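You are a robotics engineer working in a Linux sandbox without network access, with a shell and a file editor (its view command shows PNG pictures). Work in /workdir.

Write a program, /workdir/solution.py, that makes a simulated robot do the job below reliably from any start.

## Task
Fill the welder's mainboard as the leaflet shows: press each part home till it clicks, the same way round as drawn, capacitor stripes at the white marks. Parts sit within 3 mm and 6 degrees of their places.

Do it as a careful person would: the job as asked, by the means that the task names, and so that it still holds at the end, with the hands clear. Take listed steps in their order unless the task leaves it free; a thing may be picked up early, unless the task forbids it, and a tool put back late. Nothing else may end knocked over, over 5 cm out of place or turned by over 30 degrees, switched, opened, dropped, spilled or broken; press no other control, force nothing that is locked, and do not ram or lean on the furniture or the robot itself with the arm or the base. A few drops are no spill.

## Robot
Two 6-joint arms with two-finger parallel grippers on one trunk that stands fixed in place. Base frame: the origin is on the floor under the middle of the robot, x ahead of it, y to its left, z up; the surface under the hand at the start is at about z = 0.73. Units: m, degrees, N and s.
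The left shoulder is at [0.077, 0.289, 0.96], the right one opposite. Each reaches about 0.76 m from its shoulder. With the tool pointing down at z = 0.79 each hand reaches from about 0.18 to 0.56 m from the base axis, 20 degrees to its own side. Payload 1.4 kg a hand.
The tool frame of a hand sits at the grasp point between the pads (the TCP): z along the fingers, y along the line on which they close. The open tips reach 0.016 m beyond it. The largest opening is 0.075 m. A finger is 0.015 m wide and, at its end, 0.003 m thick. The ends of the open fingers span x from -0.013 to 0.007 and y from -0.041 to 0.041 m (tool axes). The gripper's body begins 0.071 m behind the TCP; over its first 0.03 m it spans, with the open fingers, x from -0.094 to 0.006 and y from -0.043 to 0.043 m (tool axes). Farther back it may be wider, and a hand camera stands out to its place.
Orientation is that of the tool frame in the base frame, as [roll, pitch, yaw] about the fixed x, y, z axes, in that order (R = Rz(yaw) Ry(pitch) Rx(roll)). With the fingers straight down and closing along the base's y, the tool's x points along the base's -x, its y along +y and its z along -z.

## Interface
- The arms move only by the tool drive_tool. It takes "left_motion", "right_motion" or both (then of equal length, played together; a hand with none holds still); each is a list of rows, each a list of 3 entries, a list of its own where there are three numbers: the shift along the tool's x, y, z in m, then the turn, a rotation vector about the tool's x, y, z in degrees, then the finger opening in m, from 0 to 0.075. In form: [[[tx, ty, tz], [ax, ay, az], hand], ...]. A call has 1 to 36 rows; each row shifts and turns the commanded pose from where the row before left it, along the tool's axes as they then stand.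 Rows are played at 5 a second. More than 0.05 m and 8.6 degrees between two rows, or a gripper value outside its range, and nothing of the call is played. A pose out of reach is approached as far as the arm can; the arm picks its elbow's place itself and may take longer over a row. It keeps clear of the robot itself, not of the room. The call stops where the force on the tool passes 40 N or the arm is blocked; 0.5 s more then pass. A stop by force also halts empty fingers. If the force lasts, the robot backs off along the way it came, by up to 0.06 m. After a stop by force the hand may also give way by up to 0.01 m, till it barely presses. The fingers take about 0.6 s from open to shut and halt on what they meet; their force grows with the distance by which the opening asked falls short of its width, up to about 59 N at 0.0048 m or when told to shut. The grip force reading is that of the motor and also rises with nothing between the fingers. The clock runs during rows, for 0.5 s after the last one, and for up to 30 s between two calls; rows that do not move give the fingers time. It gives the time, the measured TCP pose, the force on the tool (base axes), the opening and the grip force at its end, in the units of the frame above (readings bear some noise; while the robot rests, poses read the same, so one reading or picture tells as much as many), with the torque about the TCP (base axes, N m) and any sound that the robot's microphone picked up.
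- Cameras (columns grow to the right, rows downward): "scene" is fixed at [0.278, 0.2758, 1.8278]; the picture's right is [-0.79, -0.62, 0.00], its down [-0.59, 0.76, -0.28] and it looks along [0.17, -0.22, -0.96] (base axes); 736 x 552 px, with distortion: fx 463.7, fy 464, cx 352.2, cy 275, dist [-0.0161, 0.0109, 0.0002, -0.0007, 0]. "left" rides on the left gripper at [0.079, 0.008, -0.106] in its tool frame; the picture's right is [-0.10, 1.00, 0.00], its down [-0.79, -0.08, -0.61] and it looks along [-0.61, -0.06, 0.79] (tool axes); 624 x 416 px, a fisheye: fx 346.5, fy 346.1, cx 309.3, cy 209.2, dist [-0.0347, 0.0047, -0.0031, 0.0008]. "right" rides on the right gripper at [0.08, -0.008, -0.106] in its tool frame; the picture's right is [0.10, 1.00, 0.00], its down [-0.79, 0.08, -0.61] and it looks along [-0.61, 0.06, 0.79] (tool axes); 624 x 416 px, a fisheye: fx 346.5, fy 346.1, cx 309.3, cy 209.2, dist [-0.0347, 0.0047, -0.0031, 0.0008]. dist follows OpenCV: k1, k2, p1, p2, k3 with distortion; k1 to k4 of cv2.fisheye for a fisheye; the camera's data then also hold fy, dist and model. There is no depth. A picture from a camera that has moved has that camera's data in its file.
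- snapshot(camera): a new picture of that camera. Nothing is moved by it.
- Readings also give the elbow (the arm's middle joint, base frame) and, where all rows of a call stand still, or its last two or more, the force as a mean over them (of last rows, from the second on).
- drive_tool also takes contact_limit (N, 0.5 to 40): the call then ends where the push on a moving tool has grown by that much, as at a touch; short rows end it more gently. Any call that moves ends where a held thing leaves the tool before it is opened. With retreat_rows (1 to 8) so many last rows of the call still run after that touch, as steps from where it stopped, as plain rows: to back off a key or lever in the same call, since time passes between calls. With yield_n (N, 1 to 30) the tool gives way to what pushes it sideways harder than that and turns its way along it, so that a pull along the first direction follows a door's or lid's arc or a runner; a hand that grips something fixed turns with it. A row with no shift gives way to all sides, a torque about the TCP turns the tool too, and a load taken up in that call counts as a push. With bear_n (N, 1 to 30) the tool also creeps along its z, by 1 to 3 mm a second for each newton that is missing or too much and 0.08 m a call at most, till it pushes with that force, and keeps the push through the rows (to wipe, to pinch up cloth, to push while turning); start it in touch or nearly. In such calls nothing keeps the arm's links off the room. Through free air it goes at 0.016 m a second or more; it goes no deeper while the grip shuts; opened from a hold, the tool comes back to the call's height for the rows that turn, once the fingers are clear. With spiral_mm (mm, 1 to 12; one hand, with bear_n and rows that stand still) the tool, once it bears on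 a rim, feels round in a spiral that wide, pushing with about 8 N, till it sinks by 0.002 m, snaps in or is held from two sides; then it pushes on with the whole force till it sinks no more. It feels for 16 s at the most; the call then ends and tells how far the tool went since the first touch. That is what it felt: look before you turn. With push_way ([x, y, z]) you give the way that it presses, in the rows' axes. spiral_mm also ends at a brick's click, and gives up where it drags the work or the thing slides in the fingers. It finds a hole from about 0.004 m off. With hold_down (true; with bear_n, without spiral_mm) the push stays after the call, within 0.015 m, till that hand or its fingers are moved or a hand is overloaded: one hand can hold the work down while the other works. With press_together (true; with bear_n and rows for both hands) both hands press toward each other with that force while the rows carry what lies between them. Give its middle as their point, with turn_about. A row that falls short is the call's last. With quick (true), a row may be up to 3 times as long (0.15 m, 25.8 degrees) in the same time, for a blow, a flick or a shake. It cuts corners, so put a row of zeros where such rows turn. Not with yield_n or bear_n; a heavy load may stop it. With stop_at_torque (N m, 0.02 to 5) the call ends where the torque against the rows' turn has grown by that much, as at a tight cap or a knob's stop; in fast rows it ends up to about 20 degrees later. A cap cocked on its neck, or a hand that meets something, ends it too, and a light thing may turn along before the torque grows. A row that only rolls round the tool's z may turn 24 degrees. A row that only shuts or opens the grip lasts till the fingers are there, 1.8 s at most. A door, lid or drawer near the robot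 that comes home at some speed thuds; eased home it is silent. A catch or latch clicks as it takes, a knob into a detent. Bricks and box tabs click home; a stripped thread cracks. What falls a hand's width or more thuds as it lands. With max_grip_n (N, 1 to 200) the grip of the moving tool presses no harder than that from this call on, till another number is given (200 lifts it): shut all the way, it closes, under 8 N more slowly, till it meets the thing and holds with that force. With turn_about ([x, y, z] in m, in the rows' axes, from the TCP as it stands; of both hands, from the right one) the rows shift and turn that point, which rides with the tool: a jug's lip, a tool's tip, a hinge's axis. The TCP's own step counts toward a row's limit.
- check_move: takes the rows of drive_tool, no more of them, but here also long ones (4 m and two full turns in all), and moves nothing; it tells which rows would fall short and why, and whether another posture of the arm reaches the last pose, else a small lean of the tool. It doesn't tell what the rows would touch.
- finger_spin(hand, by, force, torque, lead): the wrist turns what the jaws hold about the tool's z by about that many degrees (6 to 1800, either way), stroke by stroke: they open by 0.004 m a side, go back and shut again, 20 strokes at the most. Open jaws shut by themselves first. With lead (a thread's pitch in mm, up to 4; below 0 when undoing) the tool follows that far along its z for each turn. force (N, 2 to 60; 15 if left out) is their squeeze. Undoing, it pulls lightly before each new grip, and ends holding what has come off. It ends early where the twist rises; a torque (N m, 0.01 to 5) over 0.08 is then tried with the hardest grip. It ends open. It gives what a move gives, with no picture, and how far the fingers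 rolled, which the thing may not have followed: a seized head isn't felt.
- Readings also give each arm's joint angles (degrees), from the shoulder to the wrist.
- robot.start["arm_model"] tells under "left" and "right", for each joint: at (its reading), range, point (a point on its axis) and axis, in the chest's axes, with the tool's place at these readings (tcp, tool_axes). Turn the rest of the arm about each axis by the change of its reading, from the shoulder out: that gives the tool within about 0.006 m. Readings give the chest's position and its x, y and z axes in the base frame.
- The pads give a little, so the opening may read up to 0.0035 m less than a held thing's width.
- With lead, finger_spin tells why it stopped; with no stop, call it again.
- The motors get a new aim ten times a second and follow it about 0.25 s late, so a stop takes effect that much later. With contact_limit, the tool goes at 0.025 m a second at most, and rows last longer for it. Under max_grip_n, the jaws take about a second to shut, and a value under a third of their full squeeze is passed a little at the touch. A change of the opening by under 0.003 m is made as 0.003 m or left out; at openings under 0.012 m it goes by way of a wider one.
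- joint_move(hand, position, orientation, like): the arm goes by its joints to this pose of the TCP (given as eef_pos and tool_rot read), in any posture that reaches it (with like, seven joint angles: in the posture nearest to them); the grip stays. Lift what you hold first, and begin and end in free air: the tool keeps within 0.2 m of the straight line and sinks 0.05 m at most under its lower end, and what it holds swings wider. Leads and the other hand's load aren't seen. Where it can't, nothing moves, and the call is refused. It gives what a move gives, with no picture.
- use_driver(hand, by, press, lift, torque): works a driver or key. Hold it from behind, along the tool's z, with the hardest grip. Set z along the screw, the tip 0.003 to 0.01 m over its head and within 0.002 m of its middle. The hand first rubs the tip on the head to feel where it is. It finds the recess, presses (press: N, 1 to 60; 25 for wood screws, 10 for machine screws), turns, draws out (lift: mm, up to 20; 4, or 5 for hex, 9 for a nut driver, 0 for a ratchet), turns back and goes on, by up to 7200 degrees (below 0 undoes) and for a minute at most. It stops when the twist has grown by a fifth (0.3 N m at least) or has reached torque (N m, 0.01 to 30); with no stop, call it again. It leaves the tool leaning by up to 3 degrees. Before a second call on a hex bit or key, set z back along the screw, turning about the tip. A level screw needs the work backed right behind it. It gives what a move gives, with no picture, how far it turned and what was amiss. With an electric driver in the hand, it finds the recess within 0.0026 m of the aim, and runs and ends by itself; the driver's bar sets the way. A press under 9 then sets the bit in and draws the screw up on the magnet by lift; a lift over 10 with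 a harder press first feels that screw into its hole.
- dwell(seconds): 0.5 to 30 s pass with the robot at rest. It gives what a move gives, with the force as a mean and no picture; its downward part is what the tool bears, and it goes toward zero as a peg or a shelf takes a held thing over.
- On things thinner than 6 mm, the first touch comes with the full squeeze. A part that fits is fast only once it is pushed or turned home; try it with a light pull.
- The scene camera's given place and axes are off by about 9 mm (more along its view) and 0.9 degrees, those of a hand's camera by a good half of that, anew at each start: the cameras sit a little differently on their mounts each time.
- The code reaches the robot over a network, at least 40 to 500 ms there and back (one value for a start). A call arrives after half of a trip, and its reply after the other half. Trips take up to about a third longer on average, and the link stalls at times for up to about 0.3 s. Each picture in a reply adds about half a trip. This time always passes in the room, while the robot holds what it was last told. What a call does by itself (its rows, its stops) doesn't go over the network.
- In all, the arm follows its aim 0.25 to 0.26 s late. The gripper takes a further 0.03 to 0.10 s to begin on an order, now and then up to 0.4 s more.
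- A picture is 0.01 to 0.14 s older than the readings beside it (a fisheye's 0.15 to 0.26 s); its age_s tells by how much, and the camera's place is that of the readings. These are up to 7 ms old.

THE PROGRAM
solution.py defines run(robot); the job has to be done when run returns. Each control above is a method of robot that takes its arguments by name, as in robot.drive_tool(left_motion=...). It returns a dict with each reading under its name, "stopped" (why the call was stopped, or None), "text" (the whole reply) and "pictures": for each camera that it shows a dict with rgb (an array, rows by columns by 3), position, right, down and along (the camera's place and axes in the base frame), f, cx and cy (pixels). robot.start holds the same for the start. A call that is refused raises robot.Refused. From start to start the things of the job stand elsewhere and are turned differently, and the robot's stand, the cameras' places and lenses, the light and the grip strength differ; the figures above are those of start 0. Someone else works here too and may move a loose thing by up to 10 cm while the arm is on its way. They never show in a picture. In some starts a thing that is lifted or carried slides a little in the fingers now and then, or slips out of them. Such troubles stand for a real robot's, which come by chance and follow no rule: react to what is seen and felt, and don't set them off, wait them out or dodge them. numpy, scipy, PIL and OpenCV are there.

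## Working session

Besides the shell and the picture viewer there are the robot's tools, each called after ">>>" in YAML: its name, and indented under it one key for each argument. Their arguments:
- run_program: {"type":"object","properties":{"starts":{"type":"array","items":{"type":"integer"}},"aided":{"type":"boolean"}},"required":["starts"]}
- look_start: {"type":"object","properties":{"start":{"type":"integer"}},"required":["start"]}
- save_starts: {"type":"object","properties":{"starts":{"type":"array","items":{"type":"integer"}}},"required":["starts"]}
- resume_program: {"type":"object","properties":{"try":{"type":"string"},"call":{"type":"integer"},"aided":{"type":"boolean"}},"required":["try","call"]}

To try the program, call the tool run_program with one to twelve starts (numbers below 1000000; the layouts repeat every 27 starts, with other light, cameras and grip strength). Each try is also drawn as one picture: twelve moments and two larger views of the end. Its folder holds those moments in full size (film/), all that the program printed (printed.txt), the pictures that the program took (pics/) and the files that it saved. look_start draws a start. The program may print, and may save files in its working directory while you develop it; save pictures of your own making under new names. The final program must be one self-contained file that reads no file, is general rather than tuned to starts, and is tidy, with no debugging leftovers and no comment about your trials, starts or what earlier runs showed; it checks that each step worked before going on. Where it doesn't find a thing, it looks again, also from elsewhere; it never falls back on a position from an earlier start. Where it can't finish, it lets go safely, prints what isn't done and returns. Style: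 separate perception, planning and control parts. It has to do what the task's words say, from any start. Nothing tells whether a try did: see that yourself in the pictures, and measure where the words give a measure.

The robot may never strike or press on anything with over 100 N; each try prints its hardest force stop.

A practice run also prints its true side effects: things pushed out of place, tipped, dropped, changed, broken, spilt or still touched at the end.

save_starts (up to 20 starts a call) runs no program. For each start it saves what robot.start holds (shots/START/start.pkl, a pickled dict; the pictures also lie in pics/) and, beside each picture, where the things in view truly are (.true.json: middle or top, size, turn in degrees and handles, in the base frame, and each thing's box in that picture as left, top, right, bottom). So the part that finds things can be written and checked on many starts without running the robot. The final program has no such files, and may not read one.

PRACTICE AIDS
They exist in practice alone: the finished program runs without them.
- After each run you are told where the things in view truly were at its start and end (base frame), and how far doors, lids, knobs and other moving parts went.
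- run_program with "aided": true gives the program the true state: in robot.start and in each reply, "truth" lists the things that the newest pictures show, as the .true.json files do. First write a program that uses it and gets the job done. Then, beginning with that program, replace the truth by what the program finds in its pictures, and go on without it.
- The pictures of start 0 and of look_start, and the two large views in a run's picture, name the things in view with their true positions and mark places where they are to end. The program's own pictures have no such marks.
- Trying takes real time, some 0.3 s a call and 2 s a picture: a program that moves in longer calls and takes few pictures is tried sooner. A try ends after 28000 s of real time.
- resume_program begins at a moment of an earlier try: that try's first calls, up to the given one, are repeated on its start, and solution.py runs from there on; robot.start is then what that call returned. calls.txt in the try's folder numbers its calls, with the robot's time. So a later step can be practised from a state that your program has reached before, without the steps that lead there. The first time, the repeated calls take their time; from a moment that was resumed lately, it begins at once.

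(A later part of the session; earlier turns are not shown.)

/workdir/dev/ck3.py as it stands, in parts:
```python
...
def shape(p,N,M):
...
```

View /workdir/runs/031_start2436/film.png

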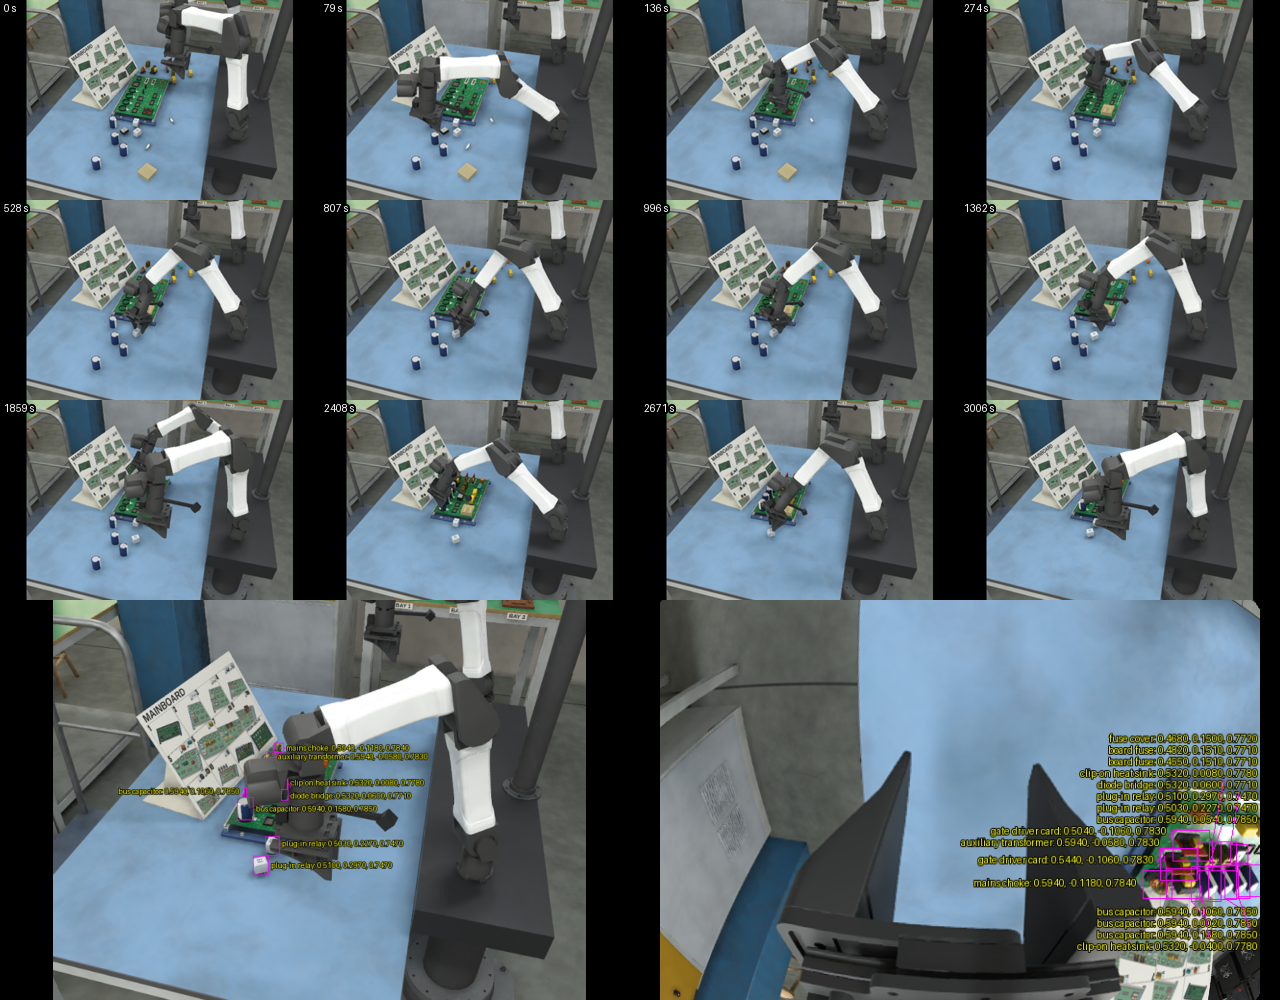

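```bash
cd /workdir; python3 - <<'E'
import cv2,numpy as np,glob,os
fs=sorted(glob.glob('runs/031_start2436/pics/*_left.png'),key=lambda f:int(os.path.basename(f).split('_')[0]))
ns=[int(os.path.basename(f).split('_')[0]) for f in fs]
print([n for n in ns if 150<n<420])
sel=[f for f,n in zip(fs,ns) if 185<n][:20]
ims=[]
for f in sel:
    i=cv2.resize(cv2.imread(f),(416,277)); cv2.putText(i,os.path.basename(f)[:4],(5,20),0,.7,(0,0,255),2); ims.append(i)
cv2.imwrite('/tmp/a.png',np.vstack([np.hstack(ims[k:k+4]) for k in range(0,20,4)]))
E
sed -n 150,200p runs/031_start2436/calls.txt | tr '\n' ';'
```

```text
[156, 158, 162, 168, 170, 172, 180, 190, 193, 198, 205, 207, 210, 218, 220, 223, 230, 232, 237, 245, 247, 251, 258, 260, 263, 269, 271, 275, 281, 283, 287, 295, 297, 300, 307, 309, 313, 319, 321, 325, 332, 334, 336, 344, 346, 349, 356, 358, 362, 368, 370, 373, 380, 382, 385, 391, 393, 396, 404, 406, 409, 416, 418]
150 288.8 s drive_tool;151 290.9 s drive_tool;152 292.2 s drive_tool;153 294.0 s drive_tool;154 295.1 s drive_tool;155 297.5 s drive_tool;156 302.1 s drive_tool;157 302.3 s snapshot;158 308.1 s drive_tool;159 308.3 s snapshot;160 310.0 s drive_tool;161 311.6 s drive_tool;162 313.2 s drive_tool;163 315.1 s drive_tool;164 315.4 s snapshot;165 317.1 s drive_tool;166 318.2 s drive_tool;167 319.4 s drive_tool;168 322.8 s drive_tool;169 325.2 s drive_tool;170 325.4 s snapshot;171 328.5 s drive_tool;172 328.7 s snapshot;173 330.4 s drive_tool;174 332.6 s drive_tool;175 332.8 s snapshot;176 334.6 s drive_tool;177 336.2 s drive_tool;178 337.9 s drive_tool;179 339.1 s drive_tool;180 342.3 s drive_tool;181 344.7 s drive_tool;182 344.9 s snapshot;183 348.1 s drive_tool;184 348.4 s snapshot;185 350.2 s drive_tool;186 352.1 s drive_tool;187 352.4 s snapshot;188 354.2 s drive_tool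;189 355.4 s drive_tool;190 356.5 s drive_tool;191 359.7 s drive_tool;192 361.9 s drive_tool;193 362.1 s snapshot;194 365.8 s drive_tool;195 366.0 s snapshot;196 367.7 s drive_tool;197 369.2 s drive_tool;198 370.8 s drive_tool;199 373.0 s drive_tool;200 373.2 s snapshot;
```

View /tmp/a.png

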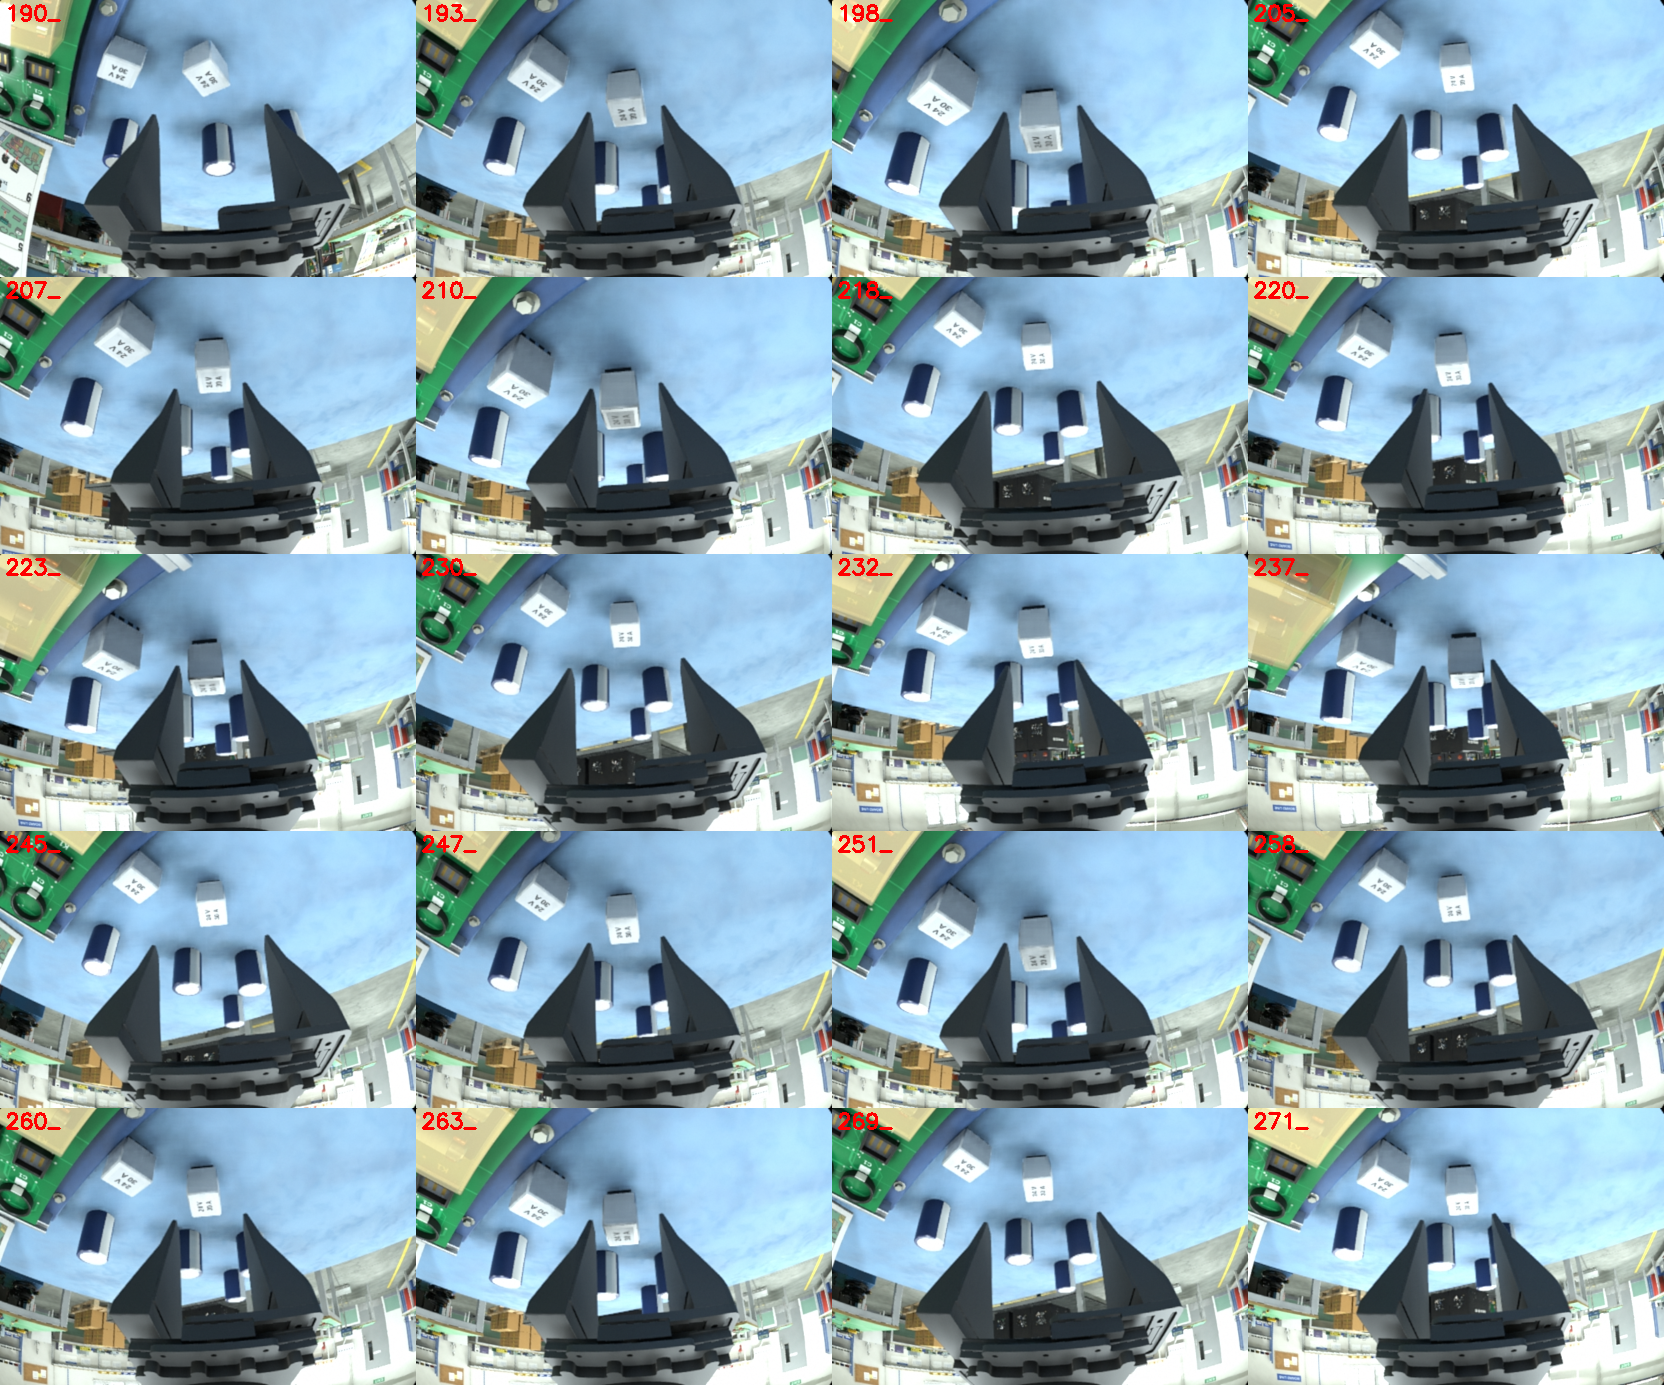

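```bash
cd /workdir; for d in runs/031_* runs/030_*; do echo $d $(stat -c %y $d/solution.py | cut -c12-19) $(stat -c %y $d/pics/000_left.png | cut -c12-19) $(stat -c %y $d/calls.txt | cut -c12-19) $(stat -c %y $d/film.png | cut -c12-19); done; sed -n '/^class Item/,/^class Scene/p' dev/src/c1_view.py dev/src/b1_shapes.py | head -50; sed -n '/^class Search/,$p' dev/src/c1_view.py; grep -n "def fit_item" -A22 dev/src/c1_view.py; grep -n "RELAY =\|COVER =" -A2 dev/src/b1_shapes.py
```

```text
runs/031_start1019 19:07:15 00:00:00 00:00:00 00:00:00
runs/031_start1350 19:06:21 00:00:00 00:00:00 00:00:00
runs/031_start1622 19:07:12 00:00:00 00:00:00 00:00:00
runs/031_start1893 19:05:34 00:00:00 00:00:00 00:00:00
runs/031_start2165 19:05:35 00:00:00 00:00:00 00:00:00
runs/031_start2436 19:06:21 00:00:00 00:00:00 00:00:00
runs/031_start2708 19:07:15 00:00:00 00:00:00 00:00:00
runs/031_start2979 19:05:33 00:00:00 00:00:00 00:00:00
runs/031_start3252 19:07:15 00:00:00 00:00:00 00:00:00
runs/031_start3524 19:06:21 00:00:00 00:00:00 00:00:00
runs/031_start3796 19:06:22 00:00:00 00:00:00 00:00:00
runs/031_start4068 19:05:33 00:00:00 00:00:00 00:00:00
runs/030_start101 18:44:27 00:00:00 00:00:00 00:00:00
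runs/030_start128 18:44:34 00:00:00 00:00:00 00:00:00
runs/030_start20 18:44:32 00:00:00 00:00:00 00:00:00
runs/030_start74 18:44:33 00:00:00 00:00:00 00:00:00
class Item:
    """A loose part and where it was last seen; a stray one wasn't found as the parts are laid out."""

    def __init__(self, kind, frame, stray=False):
        self.kind, self.frame, self.stray = kind, frame, stray
        self.merit = self.likeness = self.fill = 0.0

    def centre(self):
        return apply(self.frame, self.kind.middle)

    def squared(self):
        return upright(self.frame[:3, 3], yaw_of(self.frame))

    def shows(self):
        """Whether its edges and its colours match fairly, or one of them well: shadow turns a white part grey."""
        return (self.likeness > 0.5 and self.fill > 0.1) or self.likeness + self.fill > 0.8


class Scene:
class Search:
    """Finds the loose parts in a view: what the bare scene doesn't explain is matched to them."""

    def __init__(self, view, scene):
        self.view, self.scene = view, scene
        bare = view.fixtures(scene) + [view.body([(STAND, HERE)], scene.board @ scene.stand)]
        drawn = Rendering(view.lens, bare, view.whole, view.up, 1)
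        points = view.ground(np.dstack(np.meshgrid(*map(np.arange, view.lens.size))), scene.table())[..., :2]
        near = within(points, *WORK_AREA) & (np.linalg.norm(points - view.camera[:2, 3], axis=-1) < SIGHT)
        on_mat = drawn.patch == 0
        on_board, on_sockets = ((drawn.paints == paint).all(axis=1)[drawn.patch] for paint in (PCB, BLACK))
        self.novelty = mismatch(view.image, drawn.paint(drawn.match_colours(view.image, 1.5)), 0.3, 0.1)
        for region, colour, tint in ((on_mat, MAT, 0.035), (on_board, PCB, 0.07)):
            plain = surface(view.image, region & near, colour)
            shade = np.where(view.image.sum(axis=-1) < plain.sum(axis=-1), 0.17, 0.09)
            self.novelty[region] = mismatch(view.image, plain, shade, tint)[region]
        table = self.table_top(points, on_mat & near & (mismatch(view.image, MAT, 0.3, 0.06) < 4))
        self.on_mat, self.on_board = (cv2.erode(np.uint8(region & near), disc(2)) > 0
                                      for region in (on_mat & table, on_board | on_sockets))

    @staticmethod
    def table_top(points, mat):
        """Pixels that lie within the outline of the mat."""
        mat = cv2.erode(np.uint8(mat), disc(2)) > 0
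        cells = np.clip((points - WORK_AREA[0]) / (2 * MM), 0, 999).astype(np.int32)
        plan = np.zeros((1000, 1000), np.uint8)
        if mat.any():
            cv2.fillConvexPoly(plan, cv2.convexHull(cells[mat]), 1)
        return plan[cells[..., 1], cells[..., 0]] > 0

    def run(self):
        """Bring the scene's loose parts up to date; gives the new ones."""
        scene, sought = self.scene, self.scene.sought
        self.update()
        poses = laid_out_poses(scene.table())
        if sought is None or scene.missing(sought.kind.base) <= 0:
            return self.discover(poses, self.on_mat)
        lost = sought.kind.base
        found = self.discover({**poses, **stray_poses(sought, scene.table())}, self.on_mat, lost)
        if scene.missing(lost) > 0 and lost in scene.dropped:
            found += self.discover(stray_poses(sought, scene.board[2, 3] + 3 * MM), self.on_board, lost)
        return found

    def update(self):
        """Follow the known parts that are in view, and forget those that have gone."""
        view, scene = self.view, self.scene
        for item in sorted(scene.loose, key=self.distance):
            others = view.scenery(scene, item)
            if self.distance(item) > SIGHT or view.exposure(view.part(item), others) < 0.75:
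                continue
            found = self.refined(item, others, reach=14)
            if found.shows() and not self.overlaps(found, item) and not (item.stray and self.mistaken(found, others)):
                item.frame, item.likeness = found.frame, found.likeness
            else:
                scene.loose.remove(item)

    def mistaken(self, item, others):
        """Whether the same part in another attitude matches clearly better."""
        rival = self.explain(self.view.pixel(item.centre()), stray_poses(item, item.frame[2, 3]), others)
        return rival is not None and rival.merit > 1.25 * item.merit + 25

    def discover(self, poses, region, lost=None):
        """Add to the scene the parts that lie in a region, each in one of its given poses."""
        view, found = self.view, []
        left = np.float32(region & (self.novelty > 0.6 * UNLIKE))
        for item in self.scene.loose:
            left[self.covered(item)] = 0
        for _ in range(20):
            _, strength, _, seed = cv2.minMaxLoc(blurred(left, 3.5) * left)
            if strength < 0.55:
                break
            item = self.explain(np.array(seed), poses, view.scenery(self.scene))
            cv2.circle(left, seed, 12, 0, -1)
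            if item and item.fill > 0.25 and item.likeness > 0.72:
                item.stray = item.kind.base is lost
                left[self.covered(item)] = 0
                if self.stands_out(item):
                    self.scene.loose.append(item)
                    found.append(item)
        return found

    def distance(self, item):
        return np.linalg.norm(item.centre() - self.view.camera[:3, 3])

    def covered(self, item, margin=4):
        drawn = Rendering(self.view.lens, [self.view.part(item)], self.view.whole, self.view.up, 1)
        return cv2.dilate(np.uint8(drawn.mask(0)), disc(margin)) > 0

    def stands_out(self, item):
        """Whether a part is in full view, and more than a piece of the leaflet or another large thing."""
        view, scene = self.view, self.scene
        if within(apply(inverse(scene.board @ scene.stand), item.centre()), (-0.26, -0.02), (0.26, 0.2)):
            return False
        around = self.covered(item, 9) & ~self.covered(item)
        for other in scene.loose:
            around &= ~self.covered(other)
        return (around.any() and (self.novelty[around] > 0.6 * UNLIKE).mean() < 0.4
                and view.exposure(view.part(item), view.scenery(scene)) > 0.75 and not self.overlaps(item))

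    def overlaps(self, item, former=None):
        return any(np.linalg.norm(item.centre() - other.centre()) < 0.4 * (min(item.kind.size) + min(other.kind.size))
                   for other in self.scene.loose if other is not former)

    def explain(self, seed, poses, others):
        """The part that best accounts for the pixels round a seed."""
        guesses = [sorted((self.placed(kind, frame, seed) for frame in frames), key=lambda item: -item.merit)[:2]
                   for kind, frames in poses.items()]
        leading = sorted(guesses, key=lambda pair: -pair[0].merit)[:3 if len(poses) == len(KINDS) else 5]
        fitted = [self.refined(item, others) for pair in leading for item in pair if item.merit > 0]
        return max(fitted, key=lambda item: item.merit, default=None)

    def placed(self, kind, frame, seed):
        """A part in this attitude, moved round the seed to where its colours match best."""
        view = self.view
        height = apply(frame, kind.middle)[2]
        item = Item(kind, shifted(frame, view.ground(seed, height) - apply(frame, kind.middle)))
        body = view.part(item)
        reach = int(0.4 * np.ptp(view.lens.project(body.points()), axis=0).max()) + 2
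        _, item.merit, _, best = cv2.minMaxLoc(self.gains([body], reach)[0])
        item.frame = shifted(item.frame, view.ground(seed + best - reach, height) - item.centre())
        return item

    def gains(self, bodies, reach):
        """By how many pixels the first body explains the picture better, at each shift; and its area."""
        view = self.view
        window = view.lens.window(bodies[0].points(), 1)
        total = np.zeros((2 * reach + 1,) * 2, np.float32)
        if (window[2:] - window[:2]).min() < 4:
            return total, 1
        drawn = Rendering(view.lens, bodies, window, view.up, 1)
        size, middle = tuple(window[2:] - window[:2] + 2 * reach), tuple((window[2:] + window[:2] - 1) / 2)
        image, novelty = (cv2.getRectSubPix(np.float32(layer), size, middle) for layer in (view.image, self.novelty))
        shown = drawn.mask(0)
        levels = np.round(drawn.colours[:, 0] / drawn.paints[:, 0] * 3)
        classes = np.unique(np.c_[drawn.paints, levels], axis=0, return_inverse=True)[1].ravel()[drawn.patch]
        for index in np.unique(classes[shown]):
            mask = shown & (classes == index)
            colour = drawn.colours[drawn.patch[mask]].mean(axis=0)
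            gain = novelty - mismatch(image, colour, 0.27, 0.075 + 0.3 * tones(colour).std()) - 1
            total += cv2.matchTemplate(np.float32(gain), np.float32(mask), cv2.TM_CCORR)
        return total / UNLIKE, max(shown.sum(), 1)

    def refined(self, item, others, reach=0):
        """The item fitted to the picture; its merit is the area that it explains, by how well."""
        fit = self.view.fit_item(item, others, spread((8, 8, 2.5), (1, 1, 20)), reach, (3, 2, 1.3, 1))
        item = Item(item.kind, fit.frame, item.stray)
        gain, area = self.gains([self.view.part(item)] + others, 0)
        item.likeness, item.fill = fit.likeness, gain[0, 0] / area
        item.merit = gain[0, 0] * max(fit.likeness - 0.5, 0) ** 2
        return item


def laid_out_poses(table):
    """Upright poses in which the parts are laid out."""
    return {kind: [upright(UP * table, (yaw - 90) * DEG) for yaw in (-36, -12, 12, 36)] for kind in KINDS}


def stray_poses(last, level):
    """Poses in which a part may have come to rest; of those that look the same, the nearest to its last one."""
    base, before, poses = last.kind.base, last.frame @ last.kind.attitude, {}
    alike = range(0, 360, 360 if base.sided else 90 if base is COVER else 180)
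    for kind, yaw in itertools.product(base.stances, range(0, 360, 24)):
        frame = upright(UP * level, yaw * DEG)
        turns = [angle_between(before, frame @ kind.attitude @ upright(0, spin * DEG)) for spin in alike]
        if turns[0] < min(turns) + 15 * DEG:
            poses.setdefault(kind, []).append(frame)
    return poses
213:    def fit_item(self, item, others, prior, reach=0, scales=(4, 2.5, 1.5, 1)):
214-        """A part's pose in the room; the prior is in the room's axes."""
215-        bodies = [self.part(item)] + others
216-        if reach:
217-            self.slide(bodies, 0, reach, 2.5)
218-            self.keep_height(bodies[0], item)
219-        fit = self.fit(bodies, 0, carried(prior, pose(rotation=item.frame[:3, :3])), scales)
220-        fit.frame = self.camera @ fit.frame
221-        return fit
222-
223-    def find_held(self, kind, taken, scene):
224-        """The held part's pose before the camera, and whether it has slid from where it was taken."""
225-        others = self.scenery(scene)
226-
227-        def fitted(grip, *leeway):
228-            bodies = [Body(kind.pieces, self.mount @ grip)] + others
229-            return self.fit(bodies, 0, grip_prior(kind, grip, *leeway), (2.5, 1.5, 1, 1))
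230-
231-        def best(fits):
232-            return max(fits, key=lambda fit: fit.likeness)
233-
234-        fit = unmoved = fitted(taken, 0.2, 3, 0.03)
235-        depths = np.arange(4 * MM, kind.size[2] - kind.tips - 2 * MM, 5 * MM)
198:COVER = Kind(Shape(cover()), (56, 54, 24), (51, 49), (3.5, 3.5), (0, 14), 5, rim=3, hollow=True)
199-BRIDGE = Kind(Shape(bridge(), 0.975), (34, 28, 19), (28, 22), (4.5, 7), (0, 14), 9.5)
200:RELAY = Kind(Shape(relay()), (30, 24, 34), (24, 18), (5, 8), (0, 21), 12)
201-TERMINAL_4 = Kind(Shape(terminal(4, TEAL)), (43, 19, 23), (38, 13), (3.5, 9), (0, 15), 10.5, rim=4.5, sided=True)
202-TERMINAL_2 = Kind(Shape(terminal(2, ORANGE)), (23, 19, 23), (18, 13), (6, 9), (0, 15), 10.5, rim=4.5, sided=True)
```

```bash
cd /workdir; python3 - <<'E'
import cv2,numpy as np,glob,os
fs=sorted(glob.glob('runs/031_start2436/pics/*_left.png'),key=lambda f:int(os.path.basename(f).split('_')[0]))
ns=[int(os.path.basename(f).split('_')[0]) for f in fs]
sel=[f for f,n in zip(fs,ns) if 1360<n][:28]
ims=[]
for f in sel:
    i=cv2.resize(cv2.imread(f),(374,250)); cv2.putText(i,os.path.basename(f)[:4],(5,20),0,.7,(0,0,255),2); ims.append(i)
cv2.imwrite('/tmp/b.png',np.vstack([np.hstack(ims[k:k+4]) for k in range(0,28,4)]))
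E
```

```text
(no output)
```

View /tmp/b.png

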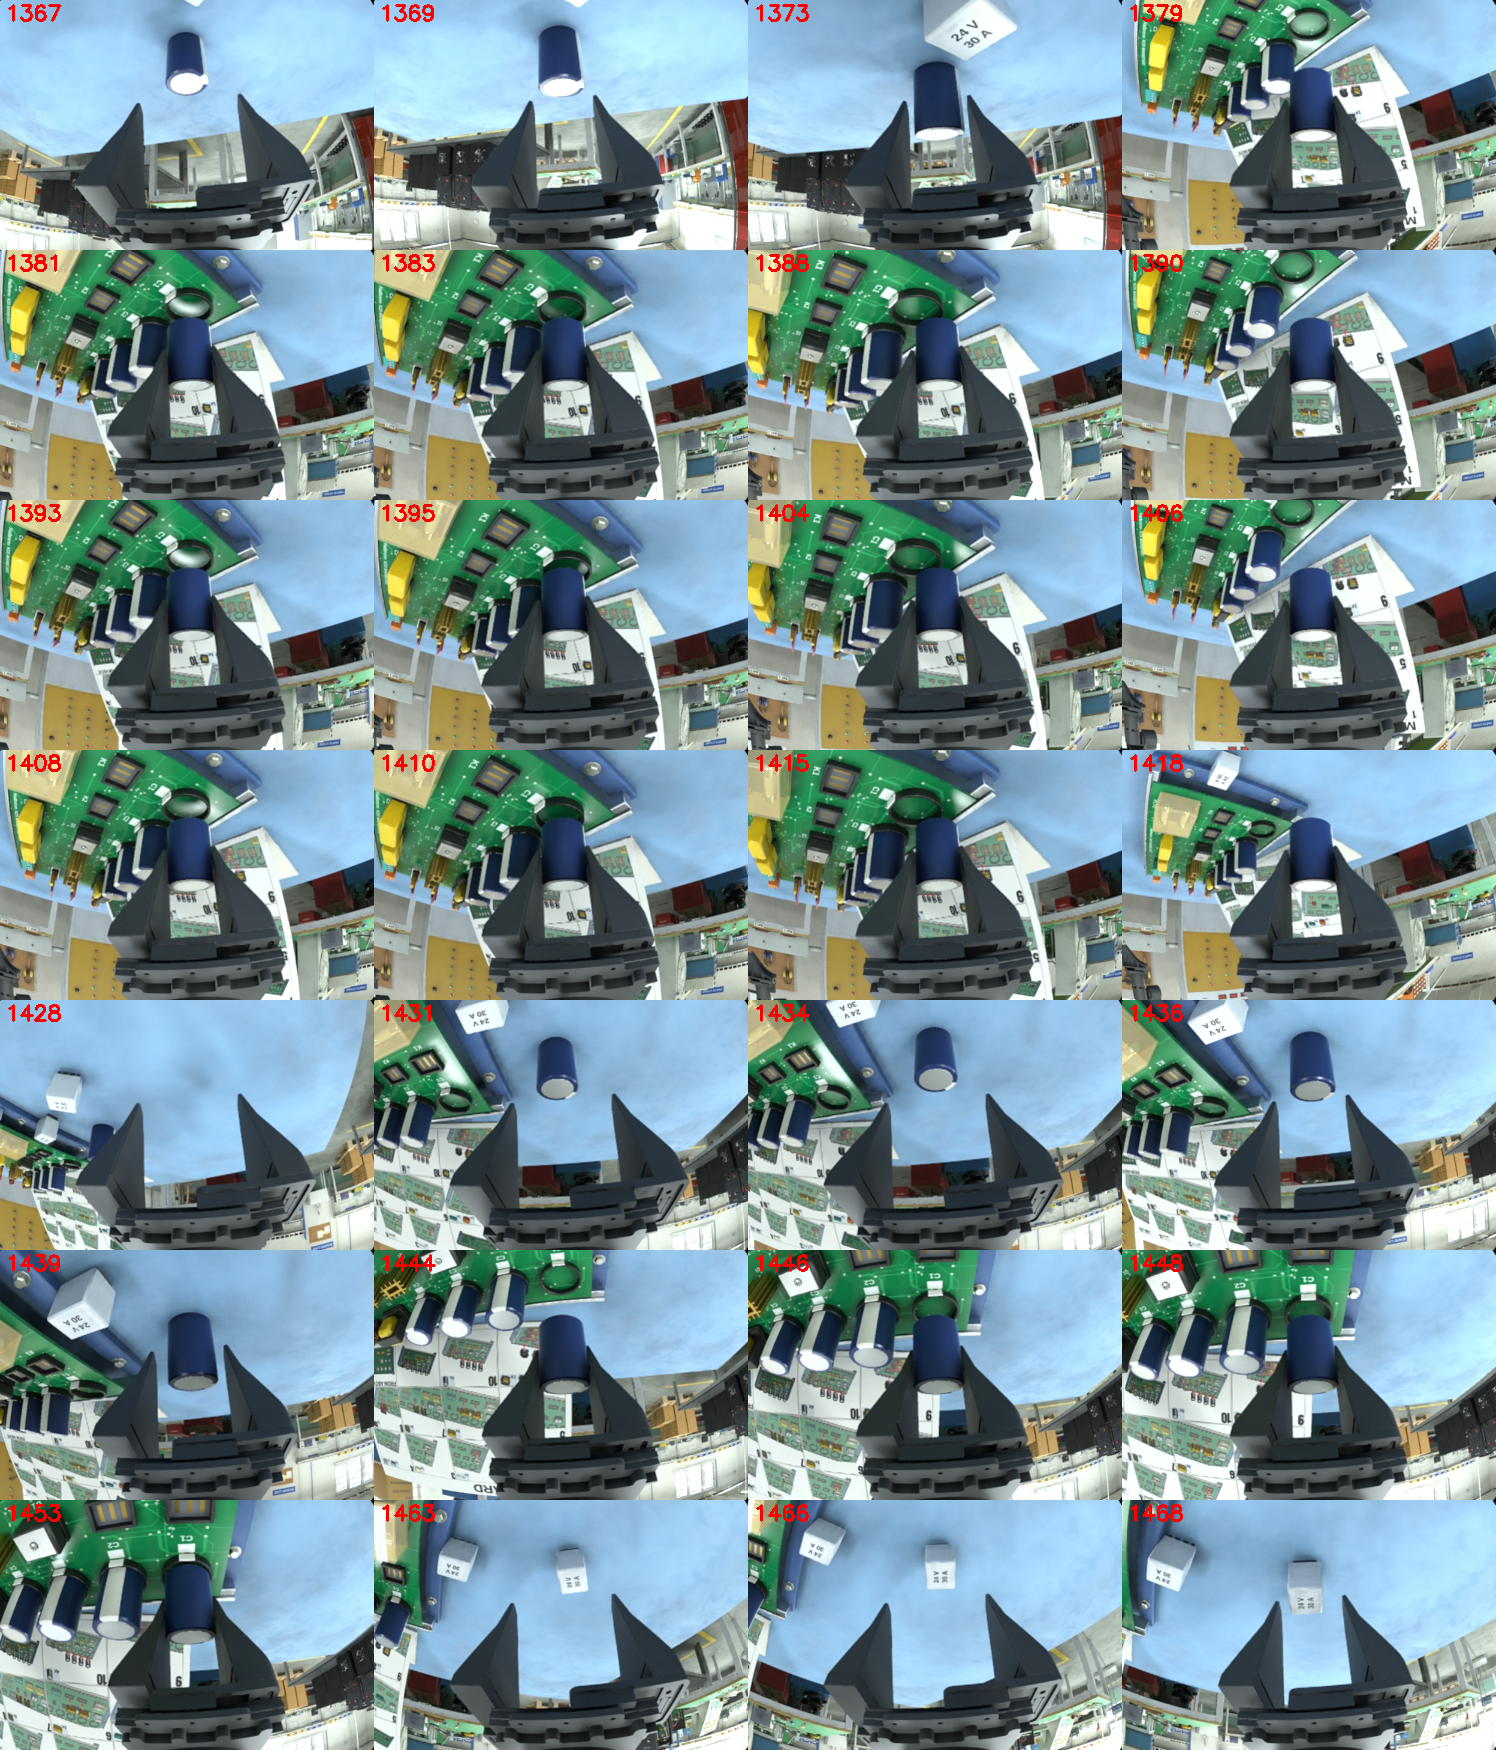

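```bash
cd /workdir; cmp solution.py runs/031_start1019/solution.py && echo "solution.py is the tested file"; python3 - <<'E'
import cv2,numpy as np,glob,os
S=[1019,1350,1622,1893,2165,2708,2979,3252,3524,3796,4068]
ims=[]
for s in S:
    fs=sorted(glob.glob(f'runs/031_start{s}/pics/*_left.png'),key=lambda f:int(os.path.basename(f).split('_')[0]))[-22:]
    def score(f):
        h=cv2.cvtColor(cv2.imread(f),cv2.COLOR_BGR2HSV)
        teal=((h[...,0]>82)&(h[...,0]<98)&(h[...,1]>130)&(h[...,2]>70)).sum()
        yel=((h[...,0]>20)&(h[...,0]<34)&(h[...,1]>170)&(h[...,2]>120)).sum()
        return min(teal,400)*5+min(yel,2500)
    f=max(fs,key=score); i=cv2.imread(f); i=cv2.resize(i,(540,360)); cv2.putText(i,f'{s} {os.path.basename(f)[:4]}',(300,345),0,.8,(0,0,255),2); ims.append(i)
ims.append(np.zeros_like(ims[0]))
cv2.imwrite('/tmp/a.png',np.vstack([np.hstack(ims[k:k+3]) for k in range(0,12,3)]))
ims=[]
for s in S:
    f=sorted(glob.glob(f'runs/031_start{s}/film/*.png'))[-1]; i=cv2.imread(f); h,w=i.shape[:2]
    i=cv2.resize(i,(540,405)); cv2.putText(i,str(s),(5,25),0,.8,(0,0,255),2); ims.append(i)
ims.append(np.zeros_like(ims[0]))
cv2.imwrite('/tmp/b.png',np.vstack([np.hstack(ims[k:k+3]) for k in range(0,12,3)]))
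E
grep -n -i "stop\|force" runs/031_start1019/calls.txt | head
```

```text
solution.py is the tested file
```

View /tmp/a.png

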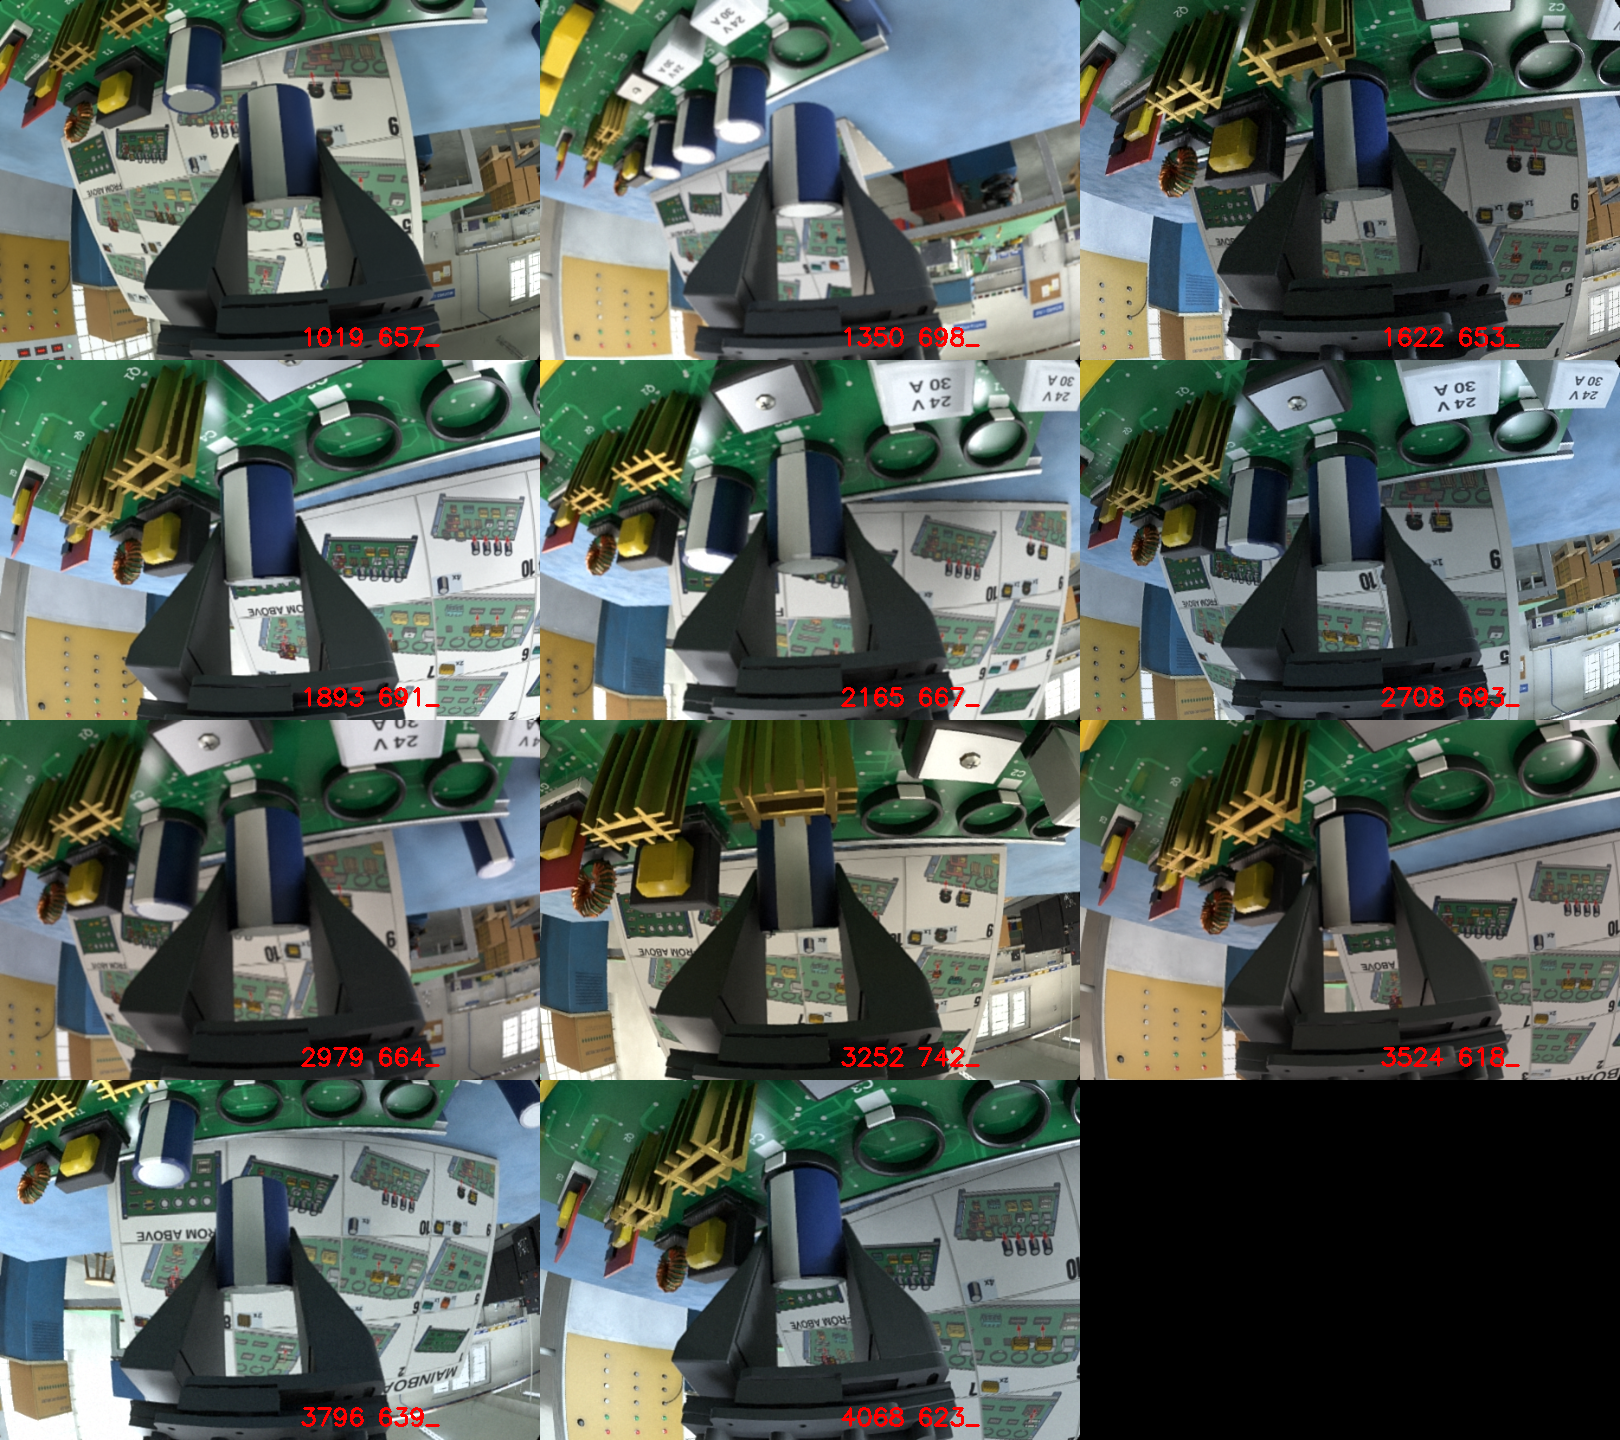

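View /tmp/b.png

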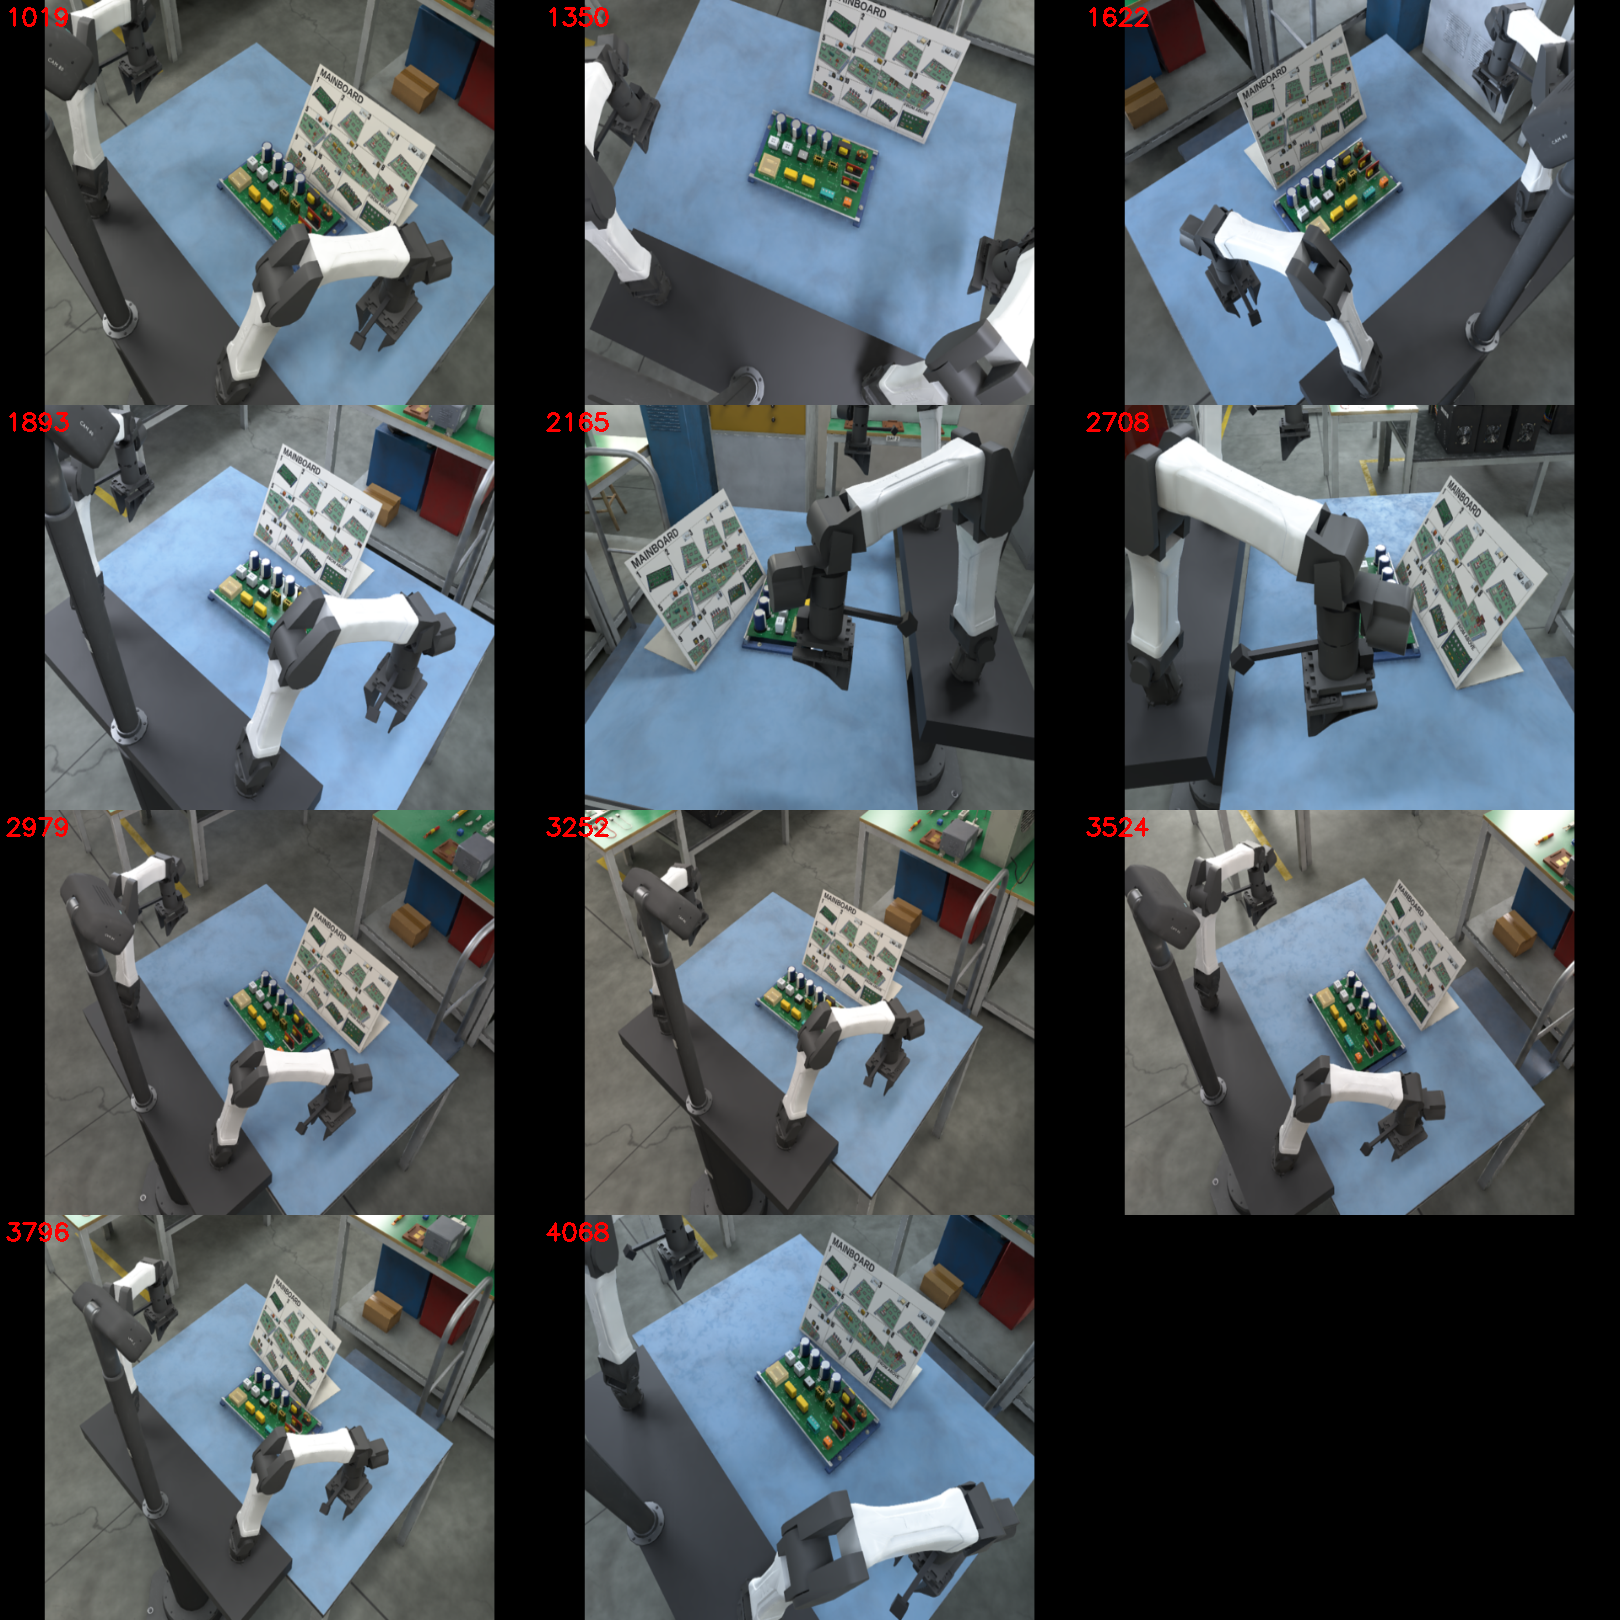

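```bash
cd /workdir; python3 - <<'E'
import cv2,numpy as np,glob,os
S=[1019,1893,2165,2708,3252,3796]
rows=[]
for s in S:
    fs=sorted(glob.glob(f'runs/031_start{s}/pics/*_right.png'),key=lambda f:int(os.path.basename(f).split('_')[0]))
    fs=fs[len(fs)//2:]
    def parts(f):
        h=cv2.cvtColor(cv2.imread(f),cv2.COLOR_BGR2HSV)[:260]
        teal=((h[...,0]>84)&(h[...,0]<97)&(h[...,1]>130)&(h[...,2]>70)).sum()
        org=((h[...,0]>6)&(h[...,0]<16)&(h[...,1]>170)&(h[...,2]>130)).sum()
        return min(teal,1500)+min(org,800)*2+3*min(teal,org,400)
    best=sorted(fs,key=parts)[::-1]
    pick=[best[0]]+[f for f in best if abs(int(os.path.basename(f).split('_')[0])-int(os.path.basename(best[0]).split('_')[0]))>15][:1]
    row=[]
    for f in pick:
        i=cv2.resize(cv2.imread(f),(450,300)); cv2.putText(i,f'{s} {os.path.basename(f)[:4]}',(250,290),0,.7,(0,0,255),2); row.append(i)
    for f in sorted(glob.glob(f'runs/031_start{s}/film/*.png'))[-3:-1]:
        i=cv2.imread(f); h,w=i.shape[:2]; row.append(cv2.resize(i[h//5:h*4//5,w//5:w*4//5],(400,300)))
    rows.append(np.hstack(row))
cv2.imwrite('/tmp/a.png',np.vstack(rows))
E
python3 -m py_compile solution.py; grep -n -i "open(\|pickle\|truth\|debug\|trial\|#dev" solution.py | head
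```

```text
(no output)
```

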